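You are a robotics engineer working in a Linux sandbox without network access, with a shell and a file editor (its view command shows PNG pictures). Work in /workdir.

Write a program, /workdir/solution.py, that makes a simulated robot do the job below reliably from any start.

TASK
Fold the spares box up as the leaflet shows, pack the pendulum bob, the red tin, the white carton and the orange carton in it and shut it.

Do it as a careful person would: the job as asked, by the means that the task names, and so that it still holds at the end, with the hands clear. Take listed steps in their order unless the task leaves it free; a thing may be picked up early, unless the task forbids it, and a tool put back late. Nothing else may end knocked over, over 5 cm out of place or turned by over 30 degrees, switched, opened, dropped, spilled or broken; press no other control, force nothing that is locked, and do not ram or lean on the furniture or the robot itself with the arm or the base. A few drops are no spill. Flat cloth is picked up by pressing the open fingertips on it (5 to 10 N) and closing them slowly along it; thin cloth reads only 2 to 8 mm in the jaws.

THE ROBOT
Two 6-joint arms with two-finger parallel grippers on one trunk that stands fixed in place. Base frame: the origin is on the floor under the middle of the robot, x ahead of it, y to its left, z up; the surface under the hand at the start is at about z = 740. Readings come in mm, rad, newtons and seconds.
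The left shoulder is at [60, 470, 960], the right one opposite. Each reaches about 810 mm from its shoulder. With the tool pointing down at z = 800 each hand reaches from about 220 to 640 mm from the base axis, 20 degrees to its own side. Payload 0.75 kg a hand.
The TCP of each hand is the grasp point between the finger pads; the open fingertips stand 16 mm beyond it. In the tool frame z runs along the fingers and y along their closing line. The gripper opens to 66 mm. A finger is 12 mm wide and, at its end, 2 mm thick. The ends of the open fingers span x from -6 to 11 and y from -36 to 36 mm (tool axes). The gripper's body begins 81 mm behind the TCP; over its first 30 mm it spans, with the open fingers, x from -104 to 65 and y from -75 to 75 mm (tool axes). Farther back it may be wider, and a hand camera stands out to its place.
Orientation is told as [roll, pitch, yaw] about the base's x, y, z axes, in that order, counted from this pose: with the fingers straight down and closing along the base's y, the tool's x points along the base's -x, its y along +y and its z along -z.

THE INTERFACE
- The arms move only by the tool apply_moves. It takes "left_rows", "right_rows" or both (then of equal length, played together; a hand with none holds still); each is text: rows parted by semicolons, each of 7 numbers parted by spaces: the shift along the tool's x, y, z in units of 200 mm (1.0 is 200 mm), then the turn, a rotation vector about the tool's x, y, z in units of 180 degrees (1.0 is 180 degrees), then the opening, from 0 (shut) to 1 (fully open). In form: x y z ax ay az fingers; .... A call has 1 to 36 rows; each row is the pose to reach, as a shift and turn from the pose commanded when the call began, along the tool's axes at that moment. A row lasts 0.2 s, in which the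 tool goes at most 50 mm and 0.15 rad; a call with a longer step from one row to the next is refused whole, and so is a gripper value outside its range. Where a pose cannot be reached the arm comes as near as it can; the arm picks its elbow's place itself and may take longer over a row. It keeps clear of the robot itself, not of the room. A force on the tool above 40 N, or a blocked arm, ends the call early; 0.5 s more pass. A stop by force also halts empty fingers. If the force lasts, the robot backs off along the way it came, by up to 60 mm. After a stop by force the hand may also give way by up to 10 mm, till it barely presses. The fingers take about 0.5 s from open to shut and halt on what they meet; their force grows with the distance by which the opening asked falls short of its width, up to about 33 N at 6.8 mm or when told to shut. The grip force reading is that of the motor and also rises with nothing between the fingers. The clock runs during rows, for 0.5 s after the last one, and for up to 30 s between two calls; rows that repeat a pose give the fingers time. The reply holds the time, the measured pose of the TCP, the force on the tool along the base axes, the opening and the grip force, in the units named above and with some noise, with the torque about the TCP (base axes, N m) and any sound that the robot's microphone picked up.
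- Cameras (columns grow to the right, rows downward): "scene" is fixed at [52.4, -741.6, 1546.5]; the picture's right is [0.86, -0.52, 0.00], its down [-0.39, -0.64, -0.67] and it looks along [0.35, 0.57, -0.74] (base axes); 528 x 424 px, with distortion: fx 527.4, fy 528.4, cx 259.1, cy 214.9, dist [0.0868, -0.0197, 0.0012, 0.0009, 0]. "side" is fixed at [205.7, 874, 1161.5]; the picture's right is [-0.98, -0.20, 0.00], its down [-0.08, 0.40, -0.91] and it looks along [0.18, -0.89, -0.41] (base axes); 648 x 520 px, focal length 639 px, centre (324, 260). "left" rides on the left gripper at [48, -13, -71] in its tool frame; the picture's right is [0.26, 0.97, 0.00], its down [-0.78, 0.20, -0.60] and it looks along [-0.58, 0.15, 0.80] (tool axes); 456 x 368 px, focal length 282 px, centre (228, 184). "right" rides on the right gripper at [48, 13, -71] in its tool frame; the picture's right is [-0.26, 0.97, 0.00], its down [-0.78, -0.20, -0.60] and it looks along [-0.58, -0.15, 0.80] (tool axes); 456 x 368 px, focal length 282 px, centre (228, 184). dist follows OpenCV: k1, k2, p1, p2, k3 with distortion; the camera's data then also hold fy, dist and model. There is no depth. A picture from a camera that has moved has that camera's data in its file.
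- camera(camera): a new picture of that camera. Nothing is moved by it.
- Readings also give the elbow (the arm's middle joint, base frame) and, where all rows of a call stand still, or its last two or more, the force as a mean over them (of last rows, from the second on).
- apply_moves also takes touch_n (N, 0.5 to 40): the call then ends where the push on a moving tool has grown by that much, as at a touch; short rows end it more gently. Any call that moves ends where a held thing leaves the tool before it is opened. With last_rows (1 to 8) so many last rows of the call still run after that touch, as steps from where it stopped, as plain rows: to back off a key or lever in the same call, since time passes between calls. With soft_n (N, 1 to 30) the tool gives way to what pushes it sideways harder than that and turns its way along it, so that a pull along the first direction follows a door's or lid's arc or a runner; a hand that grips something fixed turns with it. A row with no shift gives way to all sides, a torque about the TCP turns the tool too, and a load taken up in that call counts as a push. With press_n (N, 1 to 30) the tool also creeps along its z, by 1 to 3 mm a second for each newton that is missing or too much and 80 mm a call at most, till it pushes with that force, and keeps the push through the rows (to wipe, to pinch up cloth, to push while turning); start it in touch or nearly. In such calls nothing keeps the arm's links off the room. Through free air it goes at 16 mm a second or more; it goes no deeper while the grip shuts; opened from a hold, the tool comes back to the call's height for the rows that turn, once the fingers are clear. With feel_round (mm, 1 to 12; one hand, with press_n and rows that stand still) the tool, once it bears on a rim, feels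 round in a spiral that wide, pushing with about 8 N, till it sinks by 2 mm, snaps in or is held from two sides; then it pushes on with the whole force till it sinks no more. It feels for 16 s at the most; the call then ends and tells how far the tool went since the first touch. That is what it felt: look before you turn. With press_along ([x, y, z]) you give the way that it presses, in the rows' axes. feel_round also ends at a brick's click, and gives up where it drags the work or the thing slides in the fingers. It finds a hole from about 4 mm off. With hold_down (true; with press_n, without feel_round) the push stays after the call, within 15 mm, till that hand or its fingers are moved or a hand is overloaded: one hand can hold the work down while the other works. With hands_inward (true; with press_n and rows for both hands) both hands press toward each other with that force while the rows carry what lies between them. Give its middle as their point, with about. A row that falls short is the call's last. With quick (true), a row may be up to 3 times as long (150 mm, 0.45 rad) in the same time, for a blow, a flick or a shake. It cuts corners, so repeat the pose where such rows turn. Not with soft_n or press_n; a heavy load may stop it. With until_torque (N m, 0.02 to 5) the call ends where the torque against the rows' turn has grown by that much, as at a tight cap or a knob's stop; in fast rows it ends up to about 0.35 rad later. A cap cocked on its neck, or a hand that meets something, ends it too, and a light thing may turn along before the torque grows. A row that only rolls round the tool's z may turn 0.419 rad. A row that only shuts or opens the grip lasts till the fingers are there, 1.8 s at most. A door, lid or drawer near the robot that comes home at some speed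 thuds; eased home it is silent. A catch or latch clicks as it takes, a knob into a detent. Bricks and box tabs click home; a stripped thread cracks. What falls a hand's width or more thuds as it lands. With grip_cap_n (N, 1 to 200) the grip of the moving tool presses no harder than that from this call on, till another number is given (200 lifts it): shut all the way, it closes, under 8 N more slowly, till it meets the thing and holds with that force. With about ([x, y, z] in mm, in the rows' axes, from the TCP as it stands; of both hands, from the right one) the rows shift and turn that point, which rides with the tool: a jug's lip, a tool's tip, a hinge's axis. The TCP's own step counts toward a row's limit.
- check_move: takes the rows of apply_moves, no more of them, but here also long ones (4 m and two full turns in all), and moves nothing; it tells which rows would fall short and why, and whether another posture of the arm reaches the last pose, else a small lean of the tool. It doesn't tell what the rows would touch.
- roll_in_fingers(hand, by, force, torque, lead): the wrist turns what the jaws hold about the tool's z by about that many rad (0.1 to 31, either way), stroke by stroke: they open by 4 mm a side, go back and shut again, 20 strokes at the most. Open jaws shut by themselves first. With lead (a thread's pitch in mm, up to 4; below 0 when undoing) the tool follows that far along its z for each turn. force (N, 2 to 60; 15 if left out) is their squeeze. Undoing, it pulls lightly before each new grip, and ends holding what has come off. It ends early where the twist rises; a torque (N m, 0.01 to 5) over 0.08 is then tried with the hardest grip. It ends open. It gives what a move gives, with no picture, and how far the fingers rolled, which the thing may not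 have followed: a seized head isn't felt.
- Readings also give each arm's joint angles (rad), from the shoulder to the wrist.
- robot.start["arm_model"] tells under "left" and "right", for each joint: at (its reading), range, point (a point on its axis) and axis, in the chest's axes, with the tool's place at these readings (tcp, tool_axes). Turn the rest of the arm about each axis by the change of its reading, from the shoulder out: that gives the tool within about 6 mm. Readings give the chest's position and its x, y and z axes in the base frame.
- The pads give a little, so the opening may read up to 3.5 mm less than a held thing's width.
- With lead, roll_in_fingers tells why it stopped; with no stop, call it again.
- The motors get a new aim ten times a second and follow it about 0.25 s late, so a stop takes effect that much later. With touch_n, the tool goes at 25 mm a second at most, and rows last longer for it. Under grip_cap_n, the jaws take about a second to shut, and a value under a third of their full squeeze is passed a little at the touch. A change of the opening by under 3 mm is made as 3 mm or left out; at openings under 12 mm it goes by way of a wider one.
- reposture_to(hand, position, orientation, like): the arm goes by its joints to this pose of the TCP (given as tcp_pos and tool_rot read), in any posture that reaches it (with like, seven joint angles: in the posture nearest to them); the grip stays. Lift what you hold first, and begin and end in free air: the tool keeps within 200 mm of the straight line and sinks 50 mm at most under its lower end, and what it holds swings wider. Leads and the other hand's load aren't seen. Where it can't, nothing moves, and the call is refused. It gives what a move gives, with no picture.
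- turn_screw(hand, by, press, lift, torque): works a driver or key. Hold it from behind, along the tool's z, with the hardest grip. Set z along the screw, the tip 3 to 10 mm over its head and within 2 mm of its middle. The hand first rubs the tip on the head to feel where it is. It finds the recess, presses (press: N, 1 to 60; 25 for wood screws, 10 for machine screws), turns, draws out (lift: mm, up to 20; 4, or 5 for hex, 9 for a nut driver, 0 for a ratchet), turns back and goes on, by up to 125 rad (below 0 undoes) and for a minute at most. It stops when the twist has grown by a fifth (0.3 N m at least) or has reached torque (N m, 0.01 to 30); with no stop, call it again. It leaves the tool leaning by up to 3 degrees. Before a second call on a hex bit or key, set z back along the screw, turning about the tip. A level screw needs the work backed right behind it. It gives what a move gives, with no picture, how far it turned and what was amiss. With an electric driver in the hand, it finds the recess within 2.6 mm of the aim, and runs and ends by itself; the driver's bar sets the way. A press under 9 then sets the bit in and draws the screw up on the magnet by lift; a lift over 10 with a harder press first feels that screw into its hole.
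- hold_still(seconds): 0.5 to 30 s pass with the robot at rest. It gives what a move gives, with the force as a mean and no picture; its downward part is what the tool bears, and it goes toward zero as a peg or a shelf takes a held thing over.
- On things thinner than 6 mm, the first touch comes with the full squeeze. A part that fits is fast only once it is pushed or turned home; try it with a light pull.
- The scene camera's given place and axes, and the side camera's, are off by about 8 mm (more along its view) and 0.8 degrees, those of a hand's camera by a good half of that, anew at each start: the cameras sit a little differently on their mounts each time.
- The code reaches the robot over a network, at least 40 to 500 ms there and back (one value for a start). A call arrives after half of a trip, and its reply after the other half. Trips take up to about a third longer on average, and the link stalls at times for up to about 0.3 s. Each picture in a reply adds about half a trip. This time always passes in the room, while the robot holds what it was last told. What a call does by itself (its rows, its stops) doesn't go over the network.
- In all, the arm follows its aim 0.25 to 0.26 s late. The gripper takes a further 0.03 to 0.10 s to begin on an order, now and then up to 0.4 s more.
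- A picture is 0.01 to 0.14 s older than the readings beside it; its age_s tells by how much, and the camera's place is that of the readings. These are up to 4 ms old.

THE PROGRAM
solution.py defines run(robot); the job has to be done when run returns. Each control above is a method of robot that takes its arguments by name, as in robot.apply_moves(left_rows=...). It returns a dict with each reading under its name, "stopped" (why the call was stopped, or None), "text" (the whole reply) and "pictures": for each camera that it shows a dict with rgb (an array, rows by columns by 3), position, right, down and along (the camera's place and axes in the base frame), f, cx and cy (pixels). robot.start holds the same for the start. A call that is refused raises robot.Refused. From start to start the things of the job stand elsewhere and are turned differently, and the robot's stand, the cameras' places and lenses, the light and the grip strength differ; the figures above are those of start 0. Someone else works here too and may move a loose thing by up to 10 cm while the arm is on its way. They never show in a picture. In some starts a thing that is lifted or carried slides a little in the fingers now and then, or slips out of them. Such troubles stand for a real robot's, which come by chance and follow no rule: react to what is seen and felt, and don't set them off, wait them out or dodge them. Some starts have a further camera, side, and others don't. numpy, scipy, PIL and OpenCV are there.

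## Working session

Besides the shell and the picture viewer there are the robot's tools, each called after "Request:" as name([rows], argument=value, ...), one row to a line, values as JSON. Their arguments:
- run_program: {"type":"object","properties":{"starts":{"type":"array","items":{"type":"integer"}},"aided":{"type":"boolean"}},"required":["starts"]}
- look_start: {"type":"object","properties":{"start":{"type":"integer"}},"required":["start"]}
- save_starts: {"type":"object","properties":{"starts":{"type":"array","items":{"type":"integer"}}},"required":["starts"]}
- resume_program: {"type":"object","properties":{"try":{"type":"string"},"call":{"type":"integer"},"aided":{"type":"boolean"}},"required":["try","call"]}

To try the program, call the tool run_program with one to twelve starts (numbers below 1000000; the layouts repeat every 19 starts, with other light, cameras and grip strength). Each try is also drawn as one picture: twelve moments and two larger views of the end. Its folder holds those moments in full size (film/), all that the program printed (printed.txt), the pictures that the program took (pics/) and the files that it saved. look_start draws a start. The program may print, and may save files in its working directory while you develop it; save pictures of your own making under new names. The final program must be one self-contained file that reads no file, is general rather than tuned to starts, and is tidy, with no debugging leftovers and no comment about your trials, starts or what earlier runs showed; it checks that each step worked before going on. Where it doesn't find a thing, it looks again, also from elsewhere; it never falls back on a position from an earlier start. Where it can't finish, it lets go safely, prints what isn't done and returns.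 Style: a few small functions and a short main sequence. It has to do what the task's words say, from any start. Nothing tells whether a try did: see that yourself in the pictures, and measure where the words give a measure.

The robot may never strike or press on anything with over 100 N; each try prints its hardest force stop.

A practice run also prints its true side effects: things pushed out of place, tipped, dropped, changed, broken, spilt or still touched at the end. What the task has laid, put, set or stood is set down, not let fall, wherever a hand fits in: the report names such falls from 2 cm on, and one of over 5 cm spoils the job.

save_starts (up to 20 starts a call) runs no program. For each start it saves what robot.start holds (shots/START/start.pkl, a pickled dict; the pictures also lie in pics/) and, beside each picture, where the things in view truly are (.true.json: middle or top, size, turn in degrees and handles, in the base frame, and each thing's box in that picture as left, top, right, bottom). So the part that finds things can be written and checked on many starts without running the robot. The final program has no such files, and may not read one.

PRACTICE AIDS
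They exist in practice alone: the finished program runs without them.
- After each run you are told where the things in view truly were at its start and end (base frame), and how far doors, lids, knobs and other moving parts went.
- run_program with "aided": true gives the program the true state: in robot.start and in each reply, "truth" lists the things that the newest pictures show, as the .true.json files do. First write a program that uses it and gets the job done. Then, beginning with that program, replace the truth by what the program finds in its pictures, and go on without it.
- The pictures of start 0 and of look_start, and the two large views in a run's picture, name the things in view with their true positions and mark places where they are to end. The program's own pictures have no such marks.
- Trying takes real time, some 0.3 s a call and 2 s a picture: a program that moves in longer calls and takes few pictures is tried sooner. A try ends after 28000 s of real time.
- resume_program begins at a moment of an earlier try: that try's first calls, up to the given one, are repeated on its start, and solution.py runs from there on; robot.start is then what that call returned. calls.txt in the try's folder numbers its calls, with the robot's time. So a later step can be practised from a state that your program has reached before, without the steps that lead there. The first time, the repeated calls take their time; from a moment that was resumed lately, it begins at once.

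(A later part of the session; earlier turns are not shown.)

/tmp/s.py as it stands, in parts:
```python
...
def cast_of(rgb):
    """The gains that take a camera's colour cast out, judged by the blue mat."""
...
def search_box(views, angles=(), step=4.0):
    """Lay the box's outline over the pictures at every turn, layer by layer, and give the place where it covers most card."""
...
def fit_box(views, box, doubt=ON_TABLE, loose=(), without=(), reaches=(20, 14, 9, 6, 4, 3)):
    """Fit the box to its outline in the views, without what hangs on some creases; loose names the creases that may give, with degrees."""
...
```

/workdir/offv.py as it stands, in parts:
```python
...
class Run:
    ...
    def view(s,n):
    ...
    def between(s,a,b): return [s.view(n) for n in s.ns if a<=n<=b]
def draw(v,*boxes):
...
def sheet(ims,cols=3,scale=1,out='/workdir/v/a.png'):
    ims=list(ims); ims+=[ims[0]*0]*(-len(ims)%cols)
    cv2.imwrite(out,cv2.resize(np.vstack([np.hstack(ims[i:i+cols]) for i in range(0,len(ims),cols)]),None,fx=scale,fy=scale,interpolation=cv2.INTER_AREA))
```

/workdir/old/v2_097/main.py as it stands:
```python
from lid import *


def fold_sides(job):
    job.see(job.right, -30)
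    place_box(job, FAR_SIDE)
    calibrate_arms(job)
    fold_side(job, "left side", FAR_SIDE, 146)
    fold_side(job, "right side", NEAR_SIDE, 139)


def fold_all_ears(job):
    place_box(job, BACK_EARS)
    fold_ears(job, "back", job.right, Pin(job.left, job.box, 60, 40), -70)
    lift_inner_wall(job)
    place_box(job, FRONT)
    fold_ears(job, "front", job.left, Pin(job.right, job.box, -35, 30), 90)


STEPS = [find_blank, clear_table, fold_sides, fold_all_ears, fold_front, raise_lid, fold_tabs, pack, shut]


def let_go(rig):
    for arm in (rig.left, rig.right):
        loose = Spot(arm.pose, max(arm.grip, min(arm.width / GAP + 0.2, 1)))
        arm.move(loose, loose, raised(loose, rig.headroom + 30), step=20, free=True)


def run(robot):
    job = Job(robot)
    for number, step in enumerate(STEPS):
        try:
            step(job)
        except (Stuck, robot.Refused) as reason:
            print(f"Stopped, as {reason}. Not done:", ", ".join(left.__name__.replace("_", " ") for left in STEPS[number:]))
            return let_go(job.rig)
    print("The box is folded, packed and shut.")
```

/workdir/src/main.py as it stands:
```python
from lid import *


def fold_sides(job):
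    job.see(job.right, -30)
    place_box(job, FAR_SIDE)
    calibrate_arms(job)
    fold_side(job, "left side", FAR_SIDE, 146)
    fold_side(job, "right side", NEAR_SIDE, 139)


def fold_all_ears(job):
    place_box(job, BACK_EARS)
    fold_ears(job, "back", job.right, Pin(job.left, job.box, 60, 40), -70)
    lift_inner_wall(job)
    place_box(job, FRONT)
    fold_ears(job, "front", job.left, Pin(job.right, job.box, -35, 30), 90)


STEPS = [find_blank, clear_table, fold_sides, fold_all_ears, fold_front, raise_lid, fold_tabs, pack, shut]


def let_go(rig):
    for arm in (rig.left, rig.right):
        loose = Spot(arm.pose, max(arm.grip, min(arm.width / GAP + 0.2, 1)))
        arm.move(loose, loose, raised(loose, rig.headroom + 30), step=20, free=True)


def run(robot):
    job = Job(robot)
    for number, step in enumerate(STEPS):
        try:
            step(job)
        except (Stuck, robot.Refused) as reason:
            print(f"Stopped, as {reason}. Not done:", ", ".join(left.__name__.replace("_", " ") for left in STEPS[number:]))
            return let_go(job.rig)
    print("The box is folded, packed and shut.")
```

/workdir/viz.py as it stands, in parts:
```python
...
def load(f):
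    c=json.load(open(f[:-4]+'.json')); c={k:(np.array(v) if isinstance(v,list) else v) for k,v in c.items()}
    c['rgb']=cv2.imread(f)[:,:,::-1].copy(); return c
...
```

```bash
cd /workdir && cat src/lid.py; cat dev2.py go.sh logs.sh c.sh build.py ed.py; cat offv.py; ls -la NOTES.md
```

```text
from fold import *


class Hold:
    """A hand that holds the box by its front wall."""

    def __init__(self, arm, box, aside):
        self.arm, self.box = arm, box
        self.R = min((aimed(flip * Y, turn(Y, -aside) @ -Z) for flip in (1, -1)), key=lambda R: arm.strain(hand(box.at(0, 83, 12), R, 0.5)))

    def __enter__(self):
        self.arm.travel(self.spot(0.55, 85), stay=True)
        self.arm.move(self.spot(0.55), self.spot(0.55), *[self.spot(0)] * 4, step=16)
        note("hold", self.arm)
        if not 5 < self.arm.width < 14:
            self.__exit__()
            raise Stuck("the front wall could not be gripped")
        return self

    def __exit__(self, *_):
        self.arm.move(self.spot(0), *[self.spot(0.55)] * 3, self.spot(0.55, 85), step=20, free=True)
        self.arm.rest()

    def spot(self, grip=0, lift=0, tilt=0, press=0):
        """The hand's Spot, with the box tilted about its back edge."""
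        spot = hand(self.box.at(0, 83, 12 + lift), self.box.T[:3, :3] @ self.R, grip, 0, -Z * press)
        return spot._replace(T=frame(Z * tilt / 20) @ about(self.box.at(0, -86.5, 0), turn(self.box.along(1, 0, 0), tilt)) @ spot.T)

    def drag(self, place):
        self.box = Box(frame((*place, TABLE)), self.box.angles)
        self.arm.move(self.spot(), self.spot(press=8), step=10)
        return self.box.T


def raise_lid(job):
    """Tip the box onto its back and forward again, which leaves the back wall and the lid raised."""
    for _ in range(3):
        place_box(job, FRONT)
        with Hold(job.right, job.box, 10) as hold:
            job.right.move(*[hold.spot(tilt=tilt) for tilt in range(14, 85, 14)], spin=4)
            note("tipped", job.right)
            job.right.move(*[hold.spot(tilt=tilt) for tilt in range(70, -1, -14)], spin=5)
            job.know(job.box.bent({"back wall": 27, "lid": 10}))
        job.see(job.right, -120, {"back wall": (0, 27, 48), "lid": (0, 10, 32)})
        if job.box.angles["back wall"] + job.box.angles["lid"] > 28:
            return
    raise Stuck("the lid could not be raised")


def twist_tab(arm, box, name, point, aslant, goal, rise):
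    """Grip a wing or the flap at a point and twist it far round, so that it springs back square; the lid is let rise meanwhile."""
    start = box.angles[name]

    def spot(bend, width, back=0, lift=0):
        up = rise * max(bend, 0) / goal
        T = box.bent({name: bend, "back wall": box.angles["back wall"] + up, "lid": box.angles["lid"] + 0.7 * up}).frames()[name]
        pointing = T[:3, :3] @ turn(Z, slant) @ Y
        return hand(put(T, (*point, CARD / 2)) - back * pointing + Z * lift, aimed(flip * T[:3, 2], pointing), width / GAP)
    for slant, flip in product(aslant * vec(1, 0.7, 0.4, 0), (1, -1)):
        way = [spot(bend, 0) for bend in np.linspace(start, goal, 24)]
        if arm.reaches(spot(start, 40, 40, 40), spot(start, 40, 40), *way):
            break
    arm.travel(spot(start, 40, 40, 40), spot(start, 40, 40))
    arm.move(spot(start, 40), *[spot(start, 0)] * 4, step=14)
    note("grip", arm)
    end = start
    if 0.8 < arm.width < 6:
        arm.move(*way, spin=7.5)
        note("twisted", arm)
        arm.rig.robot.hold_still(seconds=30)
        end = 0.55 * goal - 3
        arm.move(*[spot(bend, 0) for bend in np.linspace(goal - 7, end, 10)], spin=7.5)
    arm.move(*[spot(end, 26)] * 2, spin=7.5)
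    arm.move(spot(end, 26, 50), free=True)


TABS = {"left lid wing": ((365, -55), (114, -268), 15, 165, 23), "right lid wing": ((385, -55), (-114, -268), -20, 165, 0),
        "lid flap": ((372, -55), (20, -324), -25, 142, -1.7)}


def fold_tabs(job):
    """Fold the lid's wings and flap, and draw the box to where it is packed."""
    lid = {"back wall": (0, 24, 48), "lid": (0, 13, 32)}
    with Hold(job.left, job.box, 20) as hold:
        for name, (place, point, aslant, goal, rise) in TABS.items():
            square = 0.55 * goal
            job.know(Box(hold.drag(place), job.box.angles))
            job.see(job.right, -200)
            for _ in range(3):
                if job.box.angles[name] < square - 12:
                    twist_tab(job.right, job.box, name, point, aslant, goal, rise)
                    job.see(job.right, -200, {name: (-10, square, 110), **lid})
            if job.box.angles[name] < square - 12:
                raise Stuck(f"the {name} is not folded")
        job.right.rest()
        job.know(Box(hold.drag(PACKING), job.box.angles))
    job.see(job.left, 0)


class Lid:
    """Spots at which the right hand pushes the lid and the left one steadies the box or tucks the flap in."""

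    def __init__(self, job):
        self.box, self.u, self.v = job.box, job.box.along(1, 0, 0), job.box.along(0, 1, 0)
        self.flip = min((1, -1), key=lambda flip: job.left.strain(hand(self.box.at(0, 84, 48), aimed(flip * self.v, lean(-self.v, 45)), 0)))

    def push(self, wall, lid, along, pitch, force=0, clear=0):
        """Two fingertips on the lid's back, so far along it, with the back wall and the lid at these angles."""
        T = self.box.bent({"back wall": wall, "lid": lid}).frames()["lid"]
        R = max((aimed(flip * self.u, lean(self.v, 90 - pitch)) for flip in (1, -1)), key=lambda axes: axes[2, 0])
        return hand(put(T, (0, -135.7 - along, -4 - clear)), R, 0.3, 0, T[:3, 2] * force)

    def steady(self, back=0, push=(0, 0)):
        """The fingers astride the front wall's outer edge."""
        R = aimed(self.flip * self.v, turn(Z, 15) @ lean(-self.v, 45))
        return hand(self.box.at(0, 83.5, 47.5) - back * R[:, 2], R, 11 / GAP, 0, self.box.along(0, *push))

    def tuck(self, lid, flap, force=0, clear=0):
        """A fingertip on the flap's face."""
        T = self.box.bent({"back wall": 90, "lid": lid, "lid flap": flap}).frames()["lid flap"]
        return hand(put(T, (0, -322.7, -clear)), aimed(self.flip * self.v, lean(-self.v, 36)), 0, -self.flip, -self.v * force)


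def shut_lid(job):
    """Push the back wall up, then the lid over, steering the flap inside the front wall."""
    left, right, lid = job.left, job.right, Lid(job)
    wall, top = job.box.angles["back wall"], job.box.angles["lid"]
    left.travel(lid.steady(60), stay=True)
    left.move(lid.steady(10), lid.steady(), lid.steady(0, (0, -6)), lid.steady(0, (-2, -10)), step=10)
    note("steady", left)
    under, pushes = lid.push(wall, top, 135, 20, clear=12), PUSHES
    if wall + top > 65:
        under, pushes = lid.push(wall, top, 24, 36, clear=12), [push for push in PUSHES[4:] if push[0] > wall]
    right.travel(under._replace(T=frame(-70 * lid.v + 15 * Z) @ under.T))
    right.move(under, step=14)
    for way in pushes:
        right.move(lid.push(*way), step=8)
        note(f"push {way[:3]}", right)
    left.move(lid.steady(), lid.steady(18), step=10)
    job.rig.move({right: [lid.push(90, 68, 92, 60, 3)], left: [lid.tuck(68, 80, 0, 20)]}, step=4)
    left.move(lid.tuck(68, 80), lid.tuck(68, 108, 4), step=4)
    note("tuck", left)
    job.rig.move({right: [lid.push(90, angle, 92, 60, 4) for angle in (71, 74, 77, 80)], left: [lid.tuck(angle, 108, 4) for angle in (71, 74, 77, 80)]},
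                 step=4)
    note("tucked", left)
    left.move(lid.tuck(78, 90, 0, 30), raised(lid.tuck(78, 90, 0, 60), TABLE + 130), step=8, free=True)
    right.move(lid.push(90, 86, 92, 60, 5), lid.push(90, 90, 92, 60, 5), lid.push(90, 90, 92, 60, 10), step=4)
    note("pressed", right)
    right.move(lid.push(90, 90, 92, 60), lid.push(90, 90, 92, 60, 0, 10), step=4)
    right.move(lid.push(90, 90, 92, 60, 0, 90), free=True)


PUSHES = [(40, 20, 132, 24, 1), (52, 30, 115, 30, 1), (55, 38, 70, 35, 1), (58, 36, 24, 36, 2), (75, 34, 20, 38, 4), (90, 36, 20, 42, 6), (90, 44, 24, 45, 6),
          (90, 50, 42, 50, 5), (90, 58, 55, 55, 4), (90, 58, 75, 58, 3), (90, 60, 95, 60, 3), (90, 62, 92, 60, 3)]


def shut(job):
    job.see(job.right, -100)
    for _ in range(3):
        shut_lid(job)
        job.left.rest()
        job.see(job.right, 0, {"back wall": (30, 88, 90), "lid": (20, 92, 95)})
        if job.box.angles["back wall"] + job.box.angles["lid"] > 165:
            return job.right.rest()
    raise Stuck("the lid is not shut")
# development wrapper: logs the truth beside the program's estimates, saves and restores its state
import sys, pickle, os, time, traceback
sys.path.insert(0,'/workdir/src')
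from main import *
import main
np.set_printoptions(precision=1,suppress=True,linewidth=250)
SHORT={'front wall':'F','wall top':'T','inner wall':'I','right side':'RS','left side':'LS','right front ear':'RF','left front ear':'LF','right back ear':'RB','left back ear':'LB','back wall':'B','lid':'LID','left lid wing':'LW','right lid wing':'RW','lid flap':'FL'}
SHOW={'fold_sides':'LS RS LF LB RF RB','fold_all_ears':'LS RS LF LB RF RB I T','fold_front':'LS RS LF RF F T I','raise_lid':'B LID LB RB F','fold_tabs':'B LID LW RW FL','pack':'B LID','shut':'B LID LW RW FL LB RB'}
class Spy:
    def __init__(s,robot):
        s._r=robot; s.start=robot.start; s.Refused=robot.Refused; s.T={}; s.n=0; s.fresh=set(); s.show=''; s.log=lambda *a:None; s.note(robot.start); s.t=0
    def note(s,r):
        s.fresh=set()
        for t in r.get('truth',[]) or []: s.T[t['name']]=t; s.fresh.add(t['name'])
    def __getattr__(s,k):
        f=getattr(s._r,k)
        def g(**kw):
            r=f(**kw); s.n+=1; s.note(r); s.t=r.get('time_s',s.t)
            if r.get('stopped'): s.log('!! %d STOP %s'%(s.n,r['stopped'][11:70].split(';')[0]),*([] if 'held' in r['stopped'] else [(vec(*r[k+'_tcp_pos']).round(),vec(*r[k+'_wrist_force']).round(),r[k+'_joint angles'][4:]) for k in ('left','right') if k in r['stopped']]))
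            for m in re.findall(r'(?im)^.*(?:click|thud|crack|sound|heard|micro).*$',r.get('text','')): s.log('!! %d %s'%(s.n,m[:80]))
            return r
        return g
    def box(s):
        b=s.T['spares box']; return frame([*b['centre'][:2],740],turn(Z,b['yaw']+180))
    def angles(s): return {k:s.T['spares box '+k]['now'] for k,v in SHORT.items() if 'spares box '+k in s.T}
    def ang(s,est=None):
        if 'spares box' not in s.T: return ''
        b=s.T['spares box']
        o='box %d %d %.0f%s |'%(*b['centre'][:2],(b['yaw']+360)%360-180,' t%s'%b['tilt'] if b['tilt'] else '')
        for k,v in SHORT.items():
            n='spares box '+k
            if n in s.T and v in s.show.split() and (abs(s.T[n]['now'])>1 or est and abs(est[k])>2):
                o+=' %s%s%.0f'%(v,'=' if n in s.fresh else '~',s.T[n]['now'])+('(%+.0f)'%(est[k]-s.T[n]['now']) if est and abs(est[k]-s.T[n]['now'])>2.5 else '')
        return o
def play(robot,resume=None,until=None,verbose=(),only=None,steps=None,pics=False):
    if steps:
        import exp; main.STEPS=[getattr(exp,k) for k in steps]
    f=open('log.txt','w',buffering=1); log=lambda *a: print(*a,file=f)
    s=Spy(robot); s.log=log; first=0; G=np.eye(4); t0=time.time()
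    if resume:
        S=pickle.load(open(f'/workdir/runs/{resume[0]}/state_{resume[1]}.pkl','rb'))
        now=s.start; s.start=S['start']; job=Job(s); job.rig.last=now if 'left_tcp_pos' in now else S['last']; s.n=resume[1]; s.T={**S['T'],**s.T}
        for a in (job.left,job.right):
            o=S[a.side]; a.errors=o['errors']; a.row=Row(*[o[k] for k in Row._fields])
        job.know(Box(S['box'],S['angles'])); G=S['G']; first=S['step']; job.rig.abroad={getattr(job.rig,k) for k in S.get('abroad',())}
    else: job=Job(s)
    aided='spares box' in s.T
    os.makedirs('views',exist_ok=True); plain=job.view
    def view(name):
        v=plain(name); a=v.arm
        pickle.dump(dict(picture={**v.picture,'rgb':cv2.imencode('.png',v.picture['rgb'])[1]},name=name,q=v.q,width=a and a.width,errors=a and a.errors,gains=job.gains[name],T=dict(s.T),fresh=s.fresh,G=G,box=job.box and (job.box.T,job.box.angles)),open('views/%04d.pkl'%s.n,'wb'))
        return v
    job.view=view; pickle.dump({k:v for k,v in s.start.items()},open('start.pkl','wb'))
    def hook(tag,*a):
        nonlocal G
        if tag=='see':
            fit,card,mat,lost=a; e=untwist(inv(G@s.box())@fit.box.T) if aided else np.zeros(6)
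            log('%d see%s'%(s.n,' LOST' if lost else ''),vec(e[0],e[1],e[5]*57),'n%d m%.1f%%'%(sum(fit.matched.values()),100*mat/max(card,1)),s.ang(fit.box.angles) if aided else (fit.box.T[:2,3],round(heading(fit.box.T[:3,0])),{SHORT[k]:round(x) for k,x in fit.box.angles.items() if SHORT[k] in s.show.split()}))
        elif tag=='sighted':
            n=[sum(f.matched.values()) for v,f in a[0]]
            if sum(k>100 for k in n)<6: log(s.n,'matched',n)
        elif tag=='dbg':
            a[0](s,log,lambda: Box(job.box.T,s.angles()),G)
        elif tag=='calibrated':
            if aided: s.camera(camera='scene'); G=job.box.T@inv(s.box())
            log(s.n,'cal',len(a[0]),a[0].max().round(1),'G',put(G,s.box()[:3,3])-s.box()[:3,3] if aided else '','%.1f'%heading(G[:3,0]))
        elif tag=='find':
            name,place,yaw,score=a; t=s.T.get(name)
            if t and 'bob' in name: t=dict(t,yaw=t['yaw']+90,centre=vec(*t['centre'])-turn(Z,t['yaw'])@Y*6)
            e=(place-put(G,(*t['centre'][:2],740)))[:2] if t and aided else np.zeros(2)
            if 'find' in verbose or score<0.65 or abs(e).max()>3: log('%d find'%s.n,name,place[:2].round(),'%.2f'%score,e,'dyaw %.0f'%((yaw-t['yaw']+90)%180-90) if t and aided else '')
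        elif tag in ('aside','pack'):
            g,place=a; log('%d %s'%(s.n,tag),g.thing.name,g.arm.side,g.thing.place[:2].round(),'->',place[:2].round(),'lean %.0f w%d cost %.0f'%(np.arccos(-g.R[2,2])/DEG,g.width,g.cost))
        elif step.__name__ in verbose:
            arm=a[0]
            if aided and pics: s.camera(camera='scene' if tag.split()[0] in ('push','grip','twisted','tuck','tucked','pressed') else arm.side)
            Bi=inv(job.box.T)
            log('%d  %s'%(s.n,tag),*[put(Bi,arm.tip(k)) for k in (1,-1)],(Bi[:3,:3]@vec(*arm.read('wrist_force'))).round().astype(int),'g',arm.width,arm.read('grasp_force'),s.ang() if aided else '')
    note.hook=hook
    try:
        for k,step in enumerate(main.STEPS):
            if k<first or only and step.__name__ not in only: continue
            s.show=SHOW.get(step.__name__,getattr(step,'show','')); step(job)
            S=dict(start=s.start,last=job.rig.last,T=s.T,box=job.box.T,angles=job.box.angles,G=G,step=k+1,abroad=[a.side for a in job.rig.abroad])
            for a in (job.left,job.right): S[a.side]=dict(a.row._asdict(),errors=a.errors)
            pickle.dump(S,open(f'state_{s.n}.pkl','wb')); log('== %s done at call %d, %d s, real %d s cpu %d'%(step.__name__,s.n,s.t,time.time()-t0,time.process_time()))
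            if step.__name__==until: break
        else: log('ALL DONE')
    except Stuck as why: log('STUCK in',step.__name__,s.n,why)
    except Exception: log(traceback.format_exc()[-1500:])
#!/bin/bash
# go.sh "args of play"
printf 'import sys; sys.path.insert(0,"/workdir")\nimport dev2\ndef run(robot): dev2.play(robot,%s)\n' "$1" > /workdir/solution.py
#!/bin/bash
# logs.sh [grep args]: logs of the last batch
b=$(ls -d /workdir/runs/* | tail -1 | sed 's/_start.*//')
for d in ${b}_*; do echo "#### $(basename $d) $(stat -c %y $d/start.pkl $d/log.txt | cut -c12-19 | xargs)"; if [ $# -gt 0 ]; then grep -E "$@" $d/log.txt; else cat $d/log.txt; fi | sed -E 's/  +/ /g; s/\[ /[/g; s/ \]/]/g; s/stopped in //; s/; the commanded.*//; s/\(the readings.*//'; done
#!/bin/bash
# compact filter for logs
sed -E 's/  +/ /g; s/\[ /[/g; s/ \]/]/g; s/; the comman.*//; s/\(the read.*//; s/\. / /g; s/\.\]/]/g' | cut -c1-${1:-175}
# joins src/*.py into one self-contained file
import re,sys
parts=[open(f'/workdir/src/{m}.py').read() for m in 'core sight things look carry fold lid main'.split()]
parts[0]=parts[0][:parts[0].index('def note(')]
s='\n\n\n'.join(re.sub(r'(?m)^from (\w+ import \*|scipy.optimize import least_squares)\n','',p).strip('\n') for p in parts)+'\n'
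s=re.sub(r'(?m)^ *note\(.*\n','',s).replace('from scipy.spatial','from scipy.optimize import least_squares\nfrom scipy.spatial')
s=open('/workdir/src/head.txt').read()+s
compile(s,'solution','exec'); open(sys.argv[1] if len(sys.argv)>1 else '/workdir/solution.py','w').write(s); print(s.count('\n'),'lines')
def sub(f,*pairs):
    f=f if '/' in f or f.startswith('dev') else 'src/'+f
    s=open('/workdir/'+f).read()
    for a,b in pairs:
        assert a in s,(f,a)
        s=s.replace(a,b)
    open('/workdir/'+f,'w').write(s)
def between(f,a,b,new):
    f=f if '/' in f or f.startswith('dev') else 'src/'+f
    s=open('/workdir/'+f).read(); i=s.index(a); j=s.index(b,i+1) if b else len(s)
    open('/workdir/'+f,'w').write(s[:i]+new+s[j:])
# offline: rebuild the views of a run
import sys,pickle,glob,os
sys.path.insert(0,'/workdir/src')
from main import *
np.set_printoptions(precision=1,suppress=True,linewidth=200)
class Fake:
    def __init__(s,st): s.start=st
class Run:
    def __init__(s,run=None):
        s.dir=sorted(glob.glob('/workdir/runs/%s*'%(run or '')))[-1]
        s.job=Job(Fake(pickle.load(open(s.dir+'/start.pkl','rb'))))
        s.ns=sorted(int(f[:4]) for f in os.listdir(s.dir+'/views'))
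    def view(s,n):
        d=pickle.load(open(s.dir+'/views/%04d.pkl'%n,'rb')); p={**d['picture'],'rgb':cv2.imdecode(d['picture']['rgb'],1)}
        a=getattr(s.job.rig,d['name'],None)
        if a:
            q=np.zeros(7); q[JOINTS]=d['q']; s.job.rig.last={**s.job.rig.last,a.side+'_joint angles':q,a.side+'_grip_width':d['width']}; a.errors=d['errors']
        v=View(p,d['gains'],a); v.d=d; v.n=n
        v.box=d['box'] and Box(*d['box'])
        if 'spares box' in d['T']:
            b=d['T']['spares box']; v.true=Box(d['G']@frame([*b['centre'][:2],740],turn(Z,b['yaw']+180)),{k:d['T']['spares box '+k]['now'] for k in CREASES if 'spares box '+k in d['T']})
        return v
    def between(s,a,b): return [s.view(n) for n in s.ns if a<=n<=b]
def draw(v,*boxes):
    im=np.ascontiguousarray(v.picture['rgb'][...,::-1])
    for box,c in zip(boxes,[(0,255,0),(0,0,255),(255,255,0)]):
        for o in box.outlines():
            p=v.project(o)
            if np.isfinite(p).all(): cv2.polylines(im,[np.int32(np.clip(p-0.5,-3000,3000)*8)],True,c,1,cv2.LINE_AA,3)
    im=cv2.resize(im,(456,368))
    if v.arm: im=np.ascontiguousarray(im[::-1,::-1])
    cv2.putText(im,str(v.n),(4,16),0,0.55,(0,255,255),2); return im
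def sheet(ims,cols=3,scale=1,out='/workdir/v/a.png'):
    ims=list(ims); ims+=[ims[0]*0]*(-len(ims)%cols)
    cv2.imwrite(out,cv2.resize(np.vstack([np.hstack(ims[i:i+cols]) for i in range(0,len(ims),cols)]),None,fx=scale,fy=scale,interpolation=cv2.INTER_AREA))
-rw-r--r-- 1 agent agent 8628 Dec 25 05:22 NOTES.md
```

```bash
cd /workdir && cat runs/098_start55/log.txt | ./c.sh; cat > t20.py <<'E'
from offv import *
r=Run('098_start55'); print(r.ns[:30])
vs=[r.view(n) for n in r.ns[:12]]
sheet([draw(v,v.true,*([v.box] if v.box else [])) for v in vs],4,0.8)
E
python3 t20.py; cat t17.py
```

```text
40 matched [0, 6, 18, 12, 0, 0, 0, 0]
74 matched [0, 6, 19, 11, 12, 0, 0, 0]
108 matched [0, 6, 16, 10, 0, 0, 0, 0]
STUCK in find_blank 108 the flat blank is not to be found
[1, 2, 5, 7, 9, 11, 13, 15, 17, 19, 21, 23, 26, 28, 30, 32, 34, 36, 38, 40, 43, 45, 47, 49, 51, 53, 55, 57, 60, 62]
from offv import *
import time
for r,a,b in (('097_start31',114,126),('097_start33',90,102),('097_start22',90,102),('097_start21',90,102)):
    R=Run(r); job=R.job; vs=R.between(a,b); job.know(vs[0].box)
    sc=Scene(vs,job.box); th=sc.find('orange carton',*EVERYWHERE); room=Room(sc,job.box,th)
    for arm in job.left,job.right:
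        t=time.process_time(); w=way_aside(arm,th,room); t='%.1f s'%(time.process_time()-t)
        if w: g,p,yaw=w; print(r,arm.side,t,g.width,round(g.cost),round(np.arccos(-g.R[2,2])/DEG),round(heading(g.R[:,2])),(g.thing.place-th.place).round(),p,round(yaw))
        else: print(r,arm.side,t)
```

View /workdir/v/a.png

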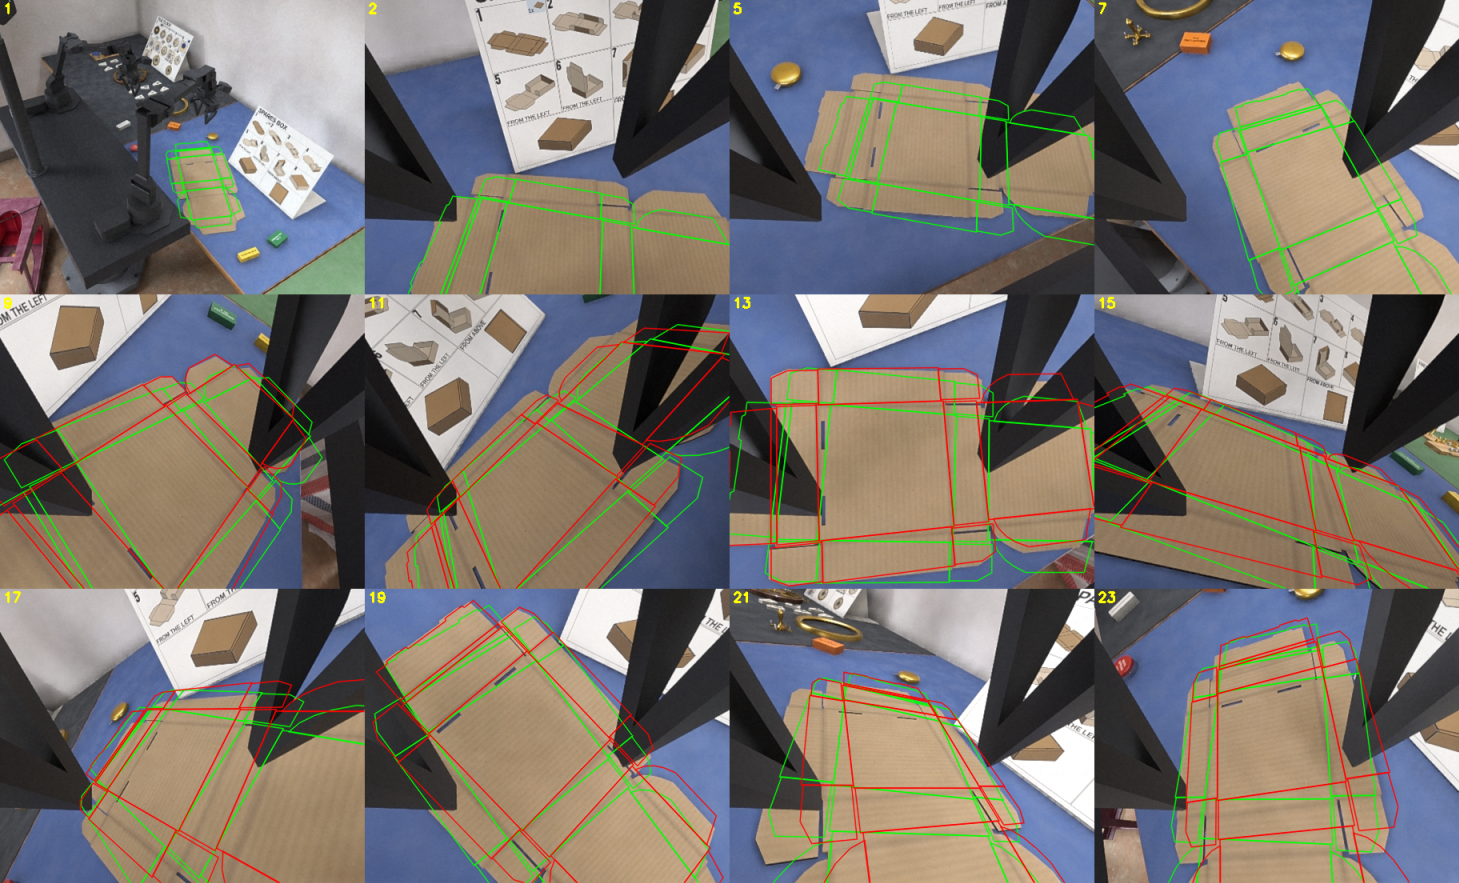

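```bash
cd /workdir && cat > t20.py <<'E'
from offv import *
r=Run('098_start55')
vs=r.between(26,40)
ims=[]
for v in vs:
    b=search_box([v]); f=fit_box([v],b,FREE); print(v.n,v.d['gains'],sum(f.matched.values()))
    ims.append(draw(v,b,f.box))
for v in vs[:4]:
    c=np.uint8((np.nan_to_num(v.warmth)+1).clip(0,2)*127); ims.append(np.ascontiguousarray(cv2.applyColorMap(c,cv2.COLORMAP_JET)[::-1,::-1]))
ims.append(np.ascontiguousarray(r.job.rig.robot.start['pictures']['left']['rgb'][::-1,::-1,::-1]))
print(r.job.gains)
sheet(ims,4,0.8)
E
python3 t20.py
```

```text
26 [0.7 0.8 1. ] 0
28 [0.7 0.8 1. ] 6
30 [0.7 0.8 1. ] 18
32 [0.7 0.8 1. ] 12
34 [0.7 0.8 1. ] 0
36 [0.7 0.8 1. ] 0
38 [0.7 0.8 1. ] 0
40 [0.7 0.8 1. ] 0
{'scene': array([1., 1., 1.], dtype=float32), 'right': array([1., 1., 1.], dtype=float32), 'left': array([0.7, 0.8, 1. ], dtype=float32), 'side': array([1.1, 1. , 1. ], dtype=float32)}
```

View /workdir/v/a.png

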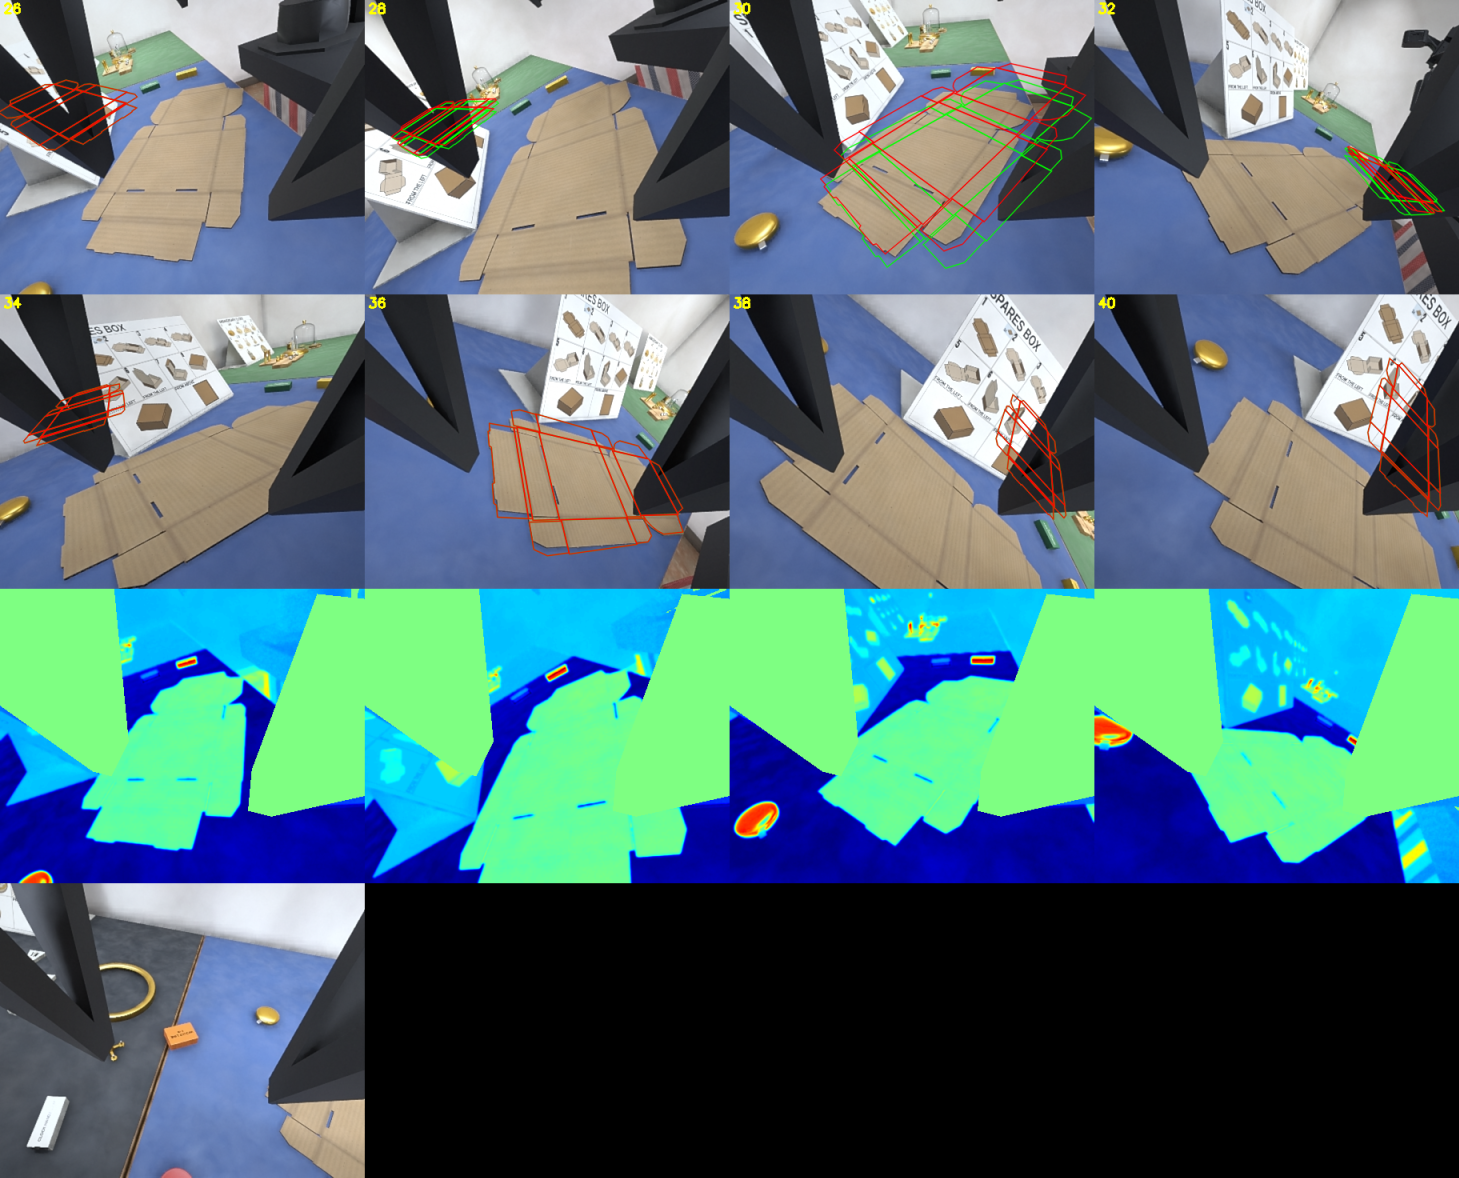

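```bash
cd /workdir && cat > t21.py <<'E'
from offv import *
def cast2(rgb):
    logs = np.log(cv2.GaussianBlur(rgb.astype(np.float32), (0, 0), 1.5) + 4)
    red, green = logs[..., 0] - logs[..., 2], logs[..., 1] - logs[..., 2]
    blue = (red < -0.25) & (green < 0) & (rgb.max(2) > 60)
    n=blue.mean()
    blue &= abs(red - np.median(red[blue])) < 0.12
    return np.median(red[blue]),np.median(green[blue]),n
fs=sorted(glob.glob('shots/*/start.pkl'))+sorted(glob.glob('runs/09[5-8]*/start.pkl'))
out=[]
for f in fs:
    st=pickle.load(open(f,'rb'))
    for k in ('left','right','scene'):
        if 'pictures' not in st or k not in st['pictures']: continue
        rgb=st['pictures'][k]['rgb']; g=np.log(cast_of(rgb)); r,gr,n=cast2(rgb)
        out.append((r,gr,n))
        if abs(MAT-g[0]-r)>0.02 or n<0.05: print(f,k,'old %.2f new %.2f %.2f share %.3f'%(MAT-g[0],r,gr,n))
out=np.array(out); np.set_printoptions(precision=3); print(len(out),np.percentile(out,[0,5,50,95,100],axis=0))
E
python3 t21.py
```

```text
shots/103/start.pkl right old -0.16 new nan nan share 0.000
shots/105/start.pkl scene old -0.22 new -0.26 -0.23 share 0.028
shots/16/start.pkl scene old -0.24 new -0.27 -0.22 share 0.040
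shots/18/start.pkl scene old -0.45 new -0.55 -0.35 share 0.275
runs/096_start26/start.pkl left old -0.23 new -0.27 -0.19 share 0.075
runs/097_start37/start.pkl left old -0.24 new -0.27 -0.19 share 0.111
runs/098_start45/start.pkl scene old -0.16 new -0.54 -0.34 share 0.151
runs/098_start55/start.pkl left old -0.15 new -0.57 -0.36 share 0.276
213 [[  nan   nan 0.   ]
 [  nan   nan 0.116]
 [  nan   nan 0.209]
 [  nan   nan 0.315]
 [  nan   nan 0.4  ]]
numpy/_core/fromnumeric.py:3860: RuntimeWarning: Mean of empty slice.
  return _methods._mean(a, axis=axis, dtype=dtype,
numpy/_core/_methods.py:144: RuntimeWarning: invalid value encountered in divide
  ret = ret.dtype.type(ret / rcount)
```

```bash
cd /workdir && cat > t22.py <<'E'
from offv import *
ims=[]
for f,k in [('shots/103','right'),('shots/105','scene'),('shots/16','scene'),('runs/096_start26','left'),('runs/097_start37','left'),('runs/098_start45','scene')]:
    st=pickle.load(open(f+'/start.pkl','rb')); rgb=st['pictures'][k]['rgb']
    ims.append(cv2.resize(np.ascontiguousarray(rgb[...,::-1]),(456,368)))
    logs = np.log(cv2.GaussianBlur(rgb.astype(np.float32), (0, 0), 1.5) + 4); red=logs[...,0]-logs[...,2]
    m=(rgb.max(2)>60)&(logs[...,1]<logs[...,2])
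    print(f,k,np.histogram(red[m],np.arange(-0.8,0.11,0.05))[0]*1000//red.size)
sheet(ims,3,0.8)
E
python3 t22.py
```

```text
shots/103 right [  0   0   0   0   0   0   0   0   0   0   0   8 122  54   4   2   2   1]
shots/105 scene [  0   0   0   0   0   0   0   0   0   0  27 121  44   5   3   2   2   2]
shots/16 scene [ 0  0  0  0  0  0  0  0  0  1 38 59 11  4  3  3  3  2]
runs/096_start26 left [  0   0   0   0   0   0   0   0   0   4  71 157  37   6   2   2   1   1]
runs/097_start37 left [  0   0   0   0   0   0   0   0   0  19  91 136  21   3   2   1   1   1]
runs/098_start45 scene [  0   0   0   1  47  69  16   5   4   3   3   3   3  38 214 131  28   0]
```

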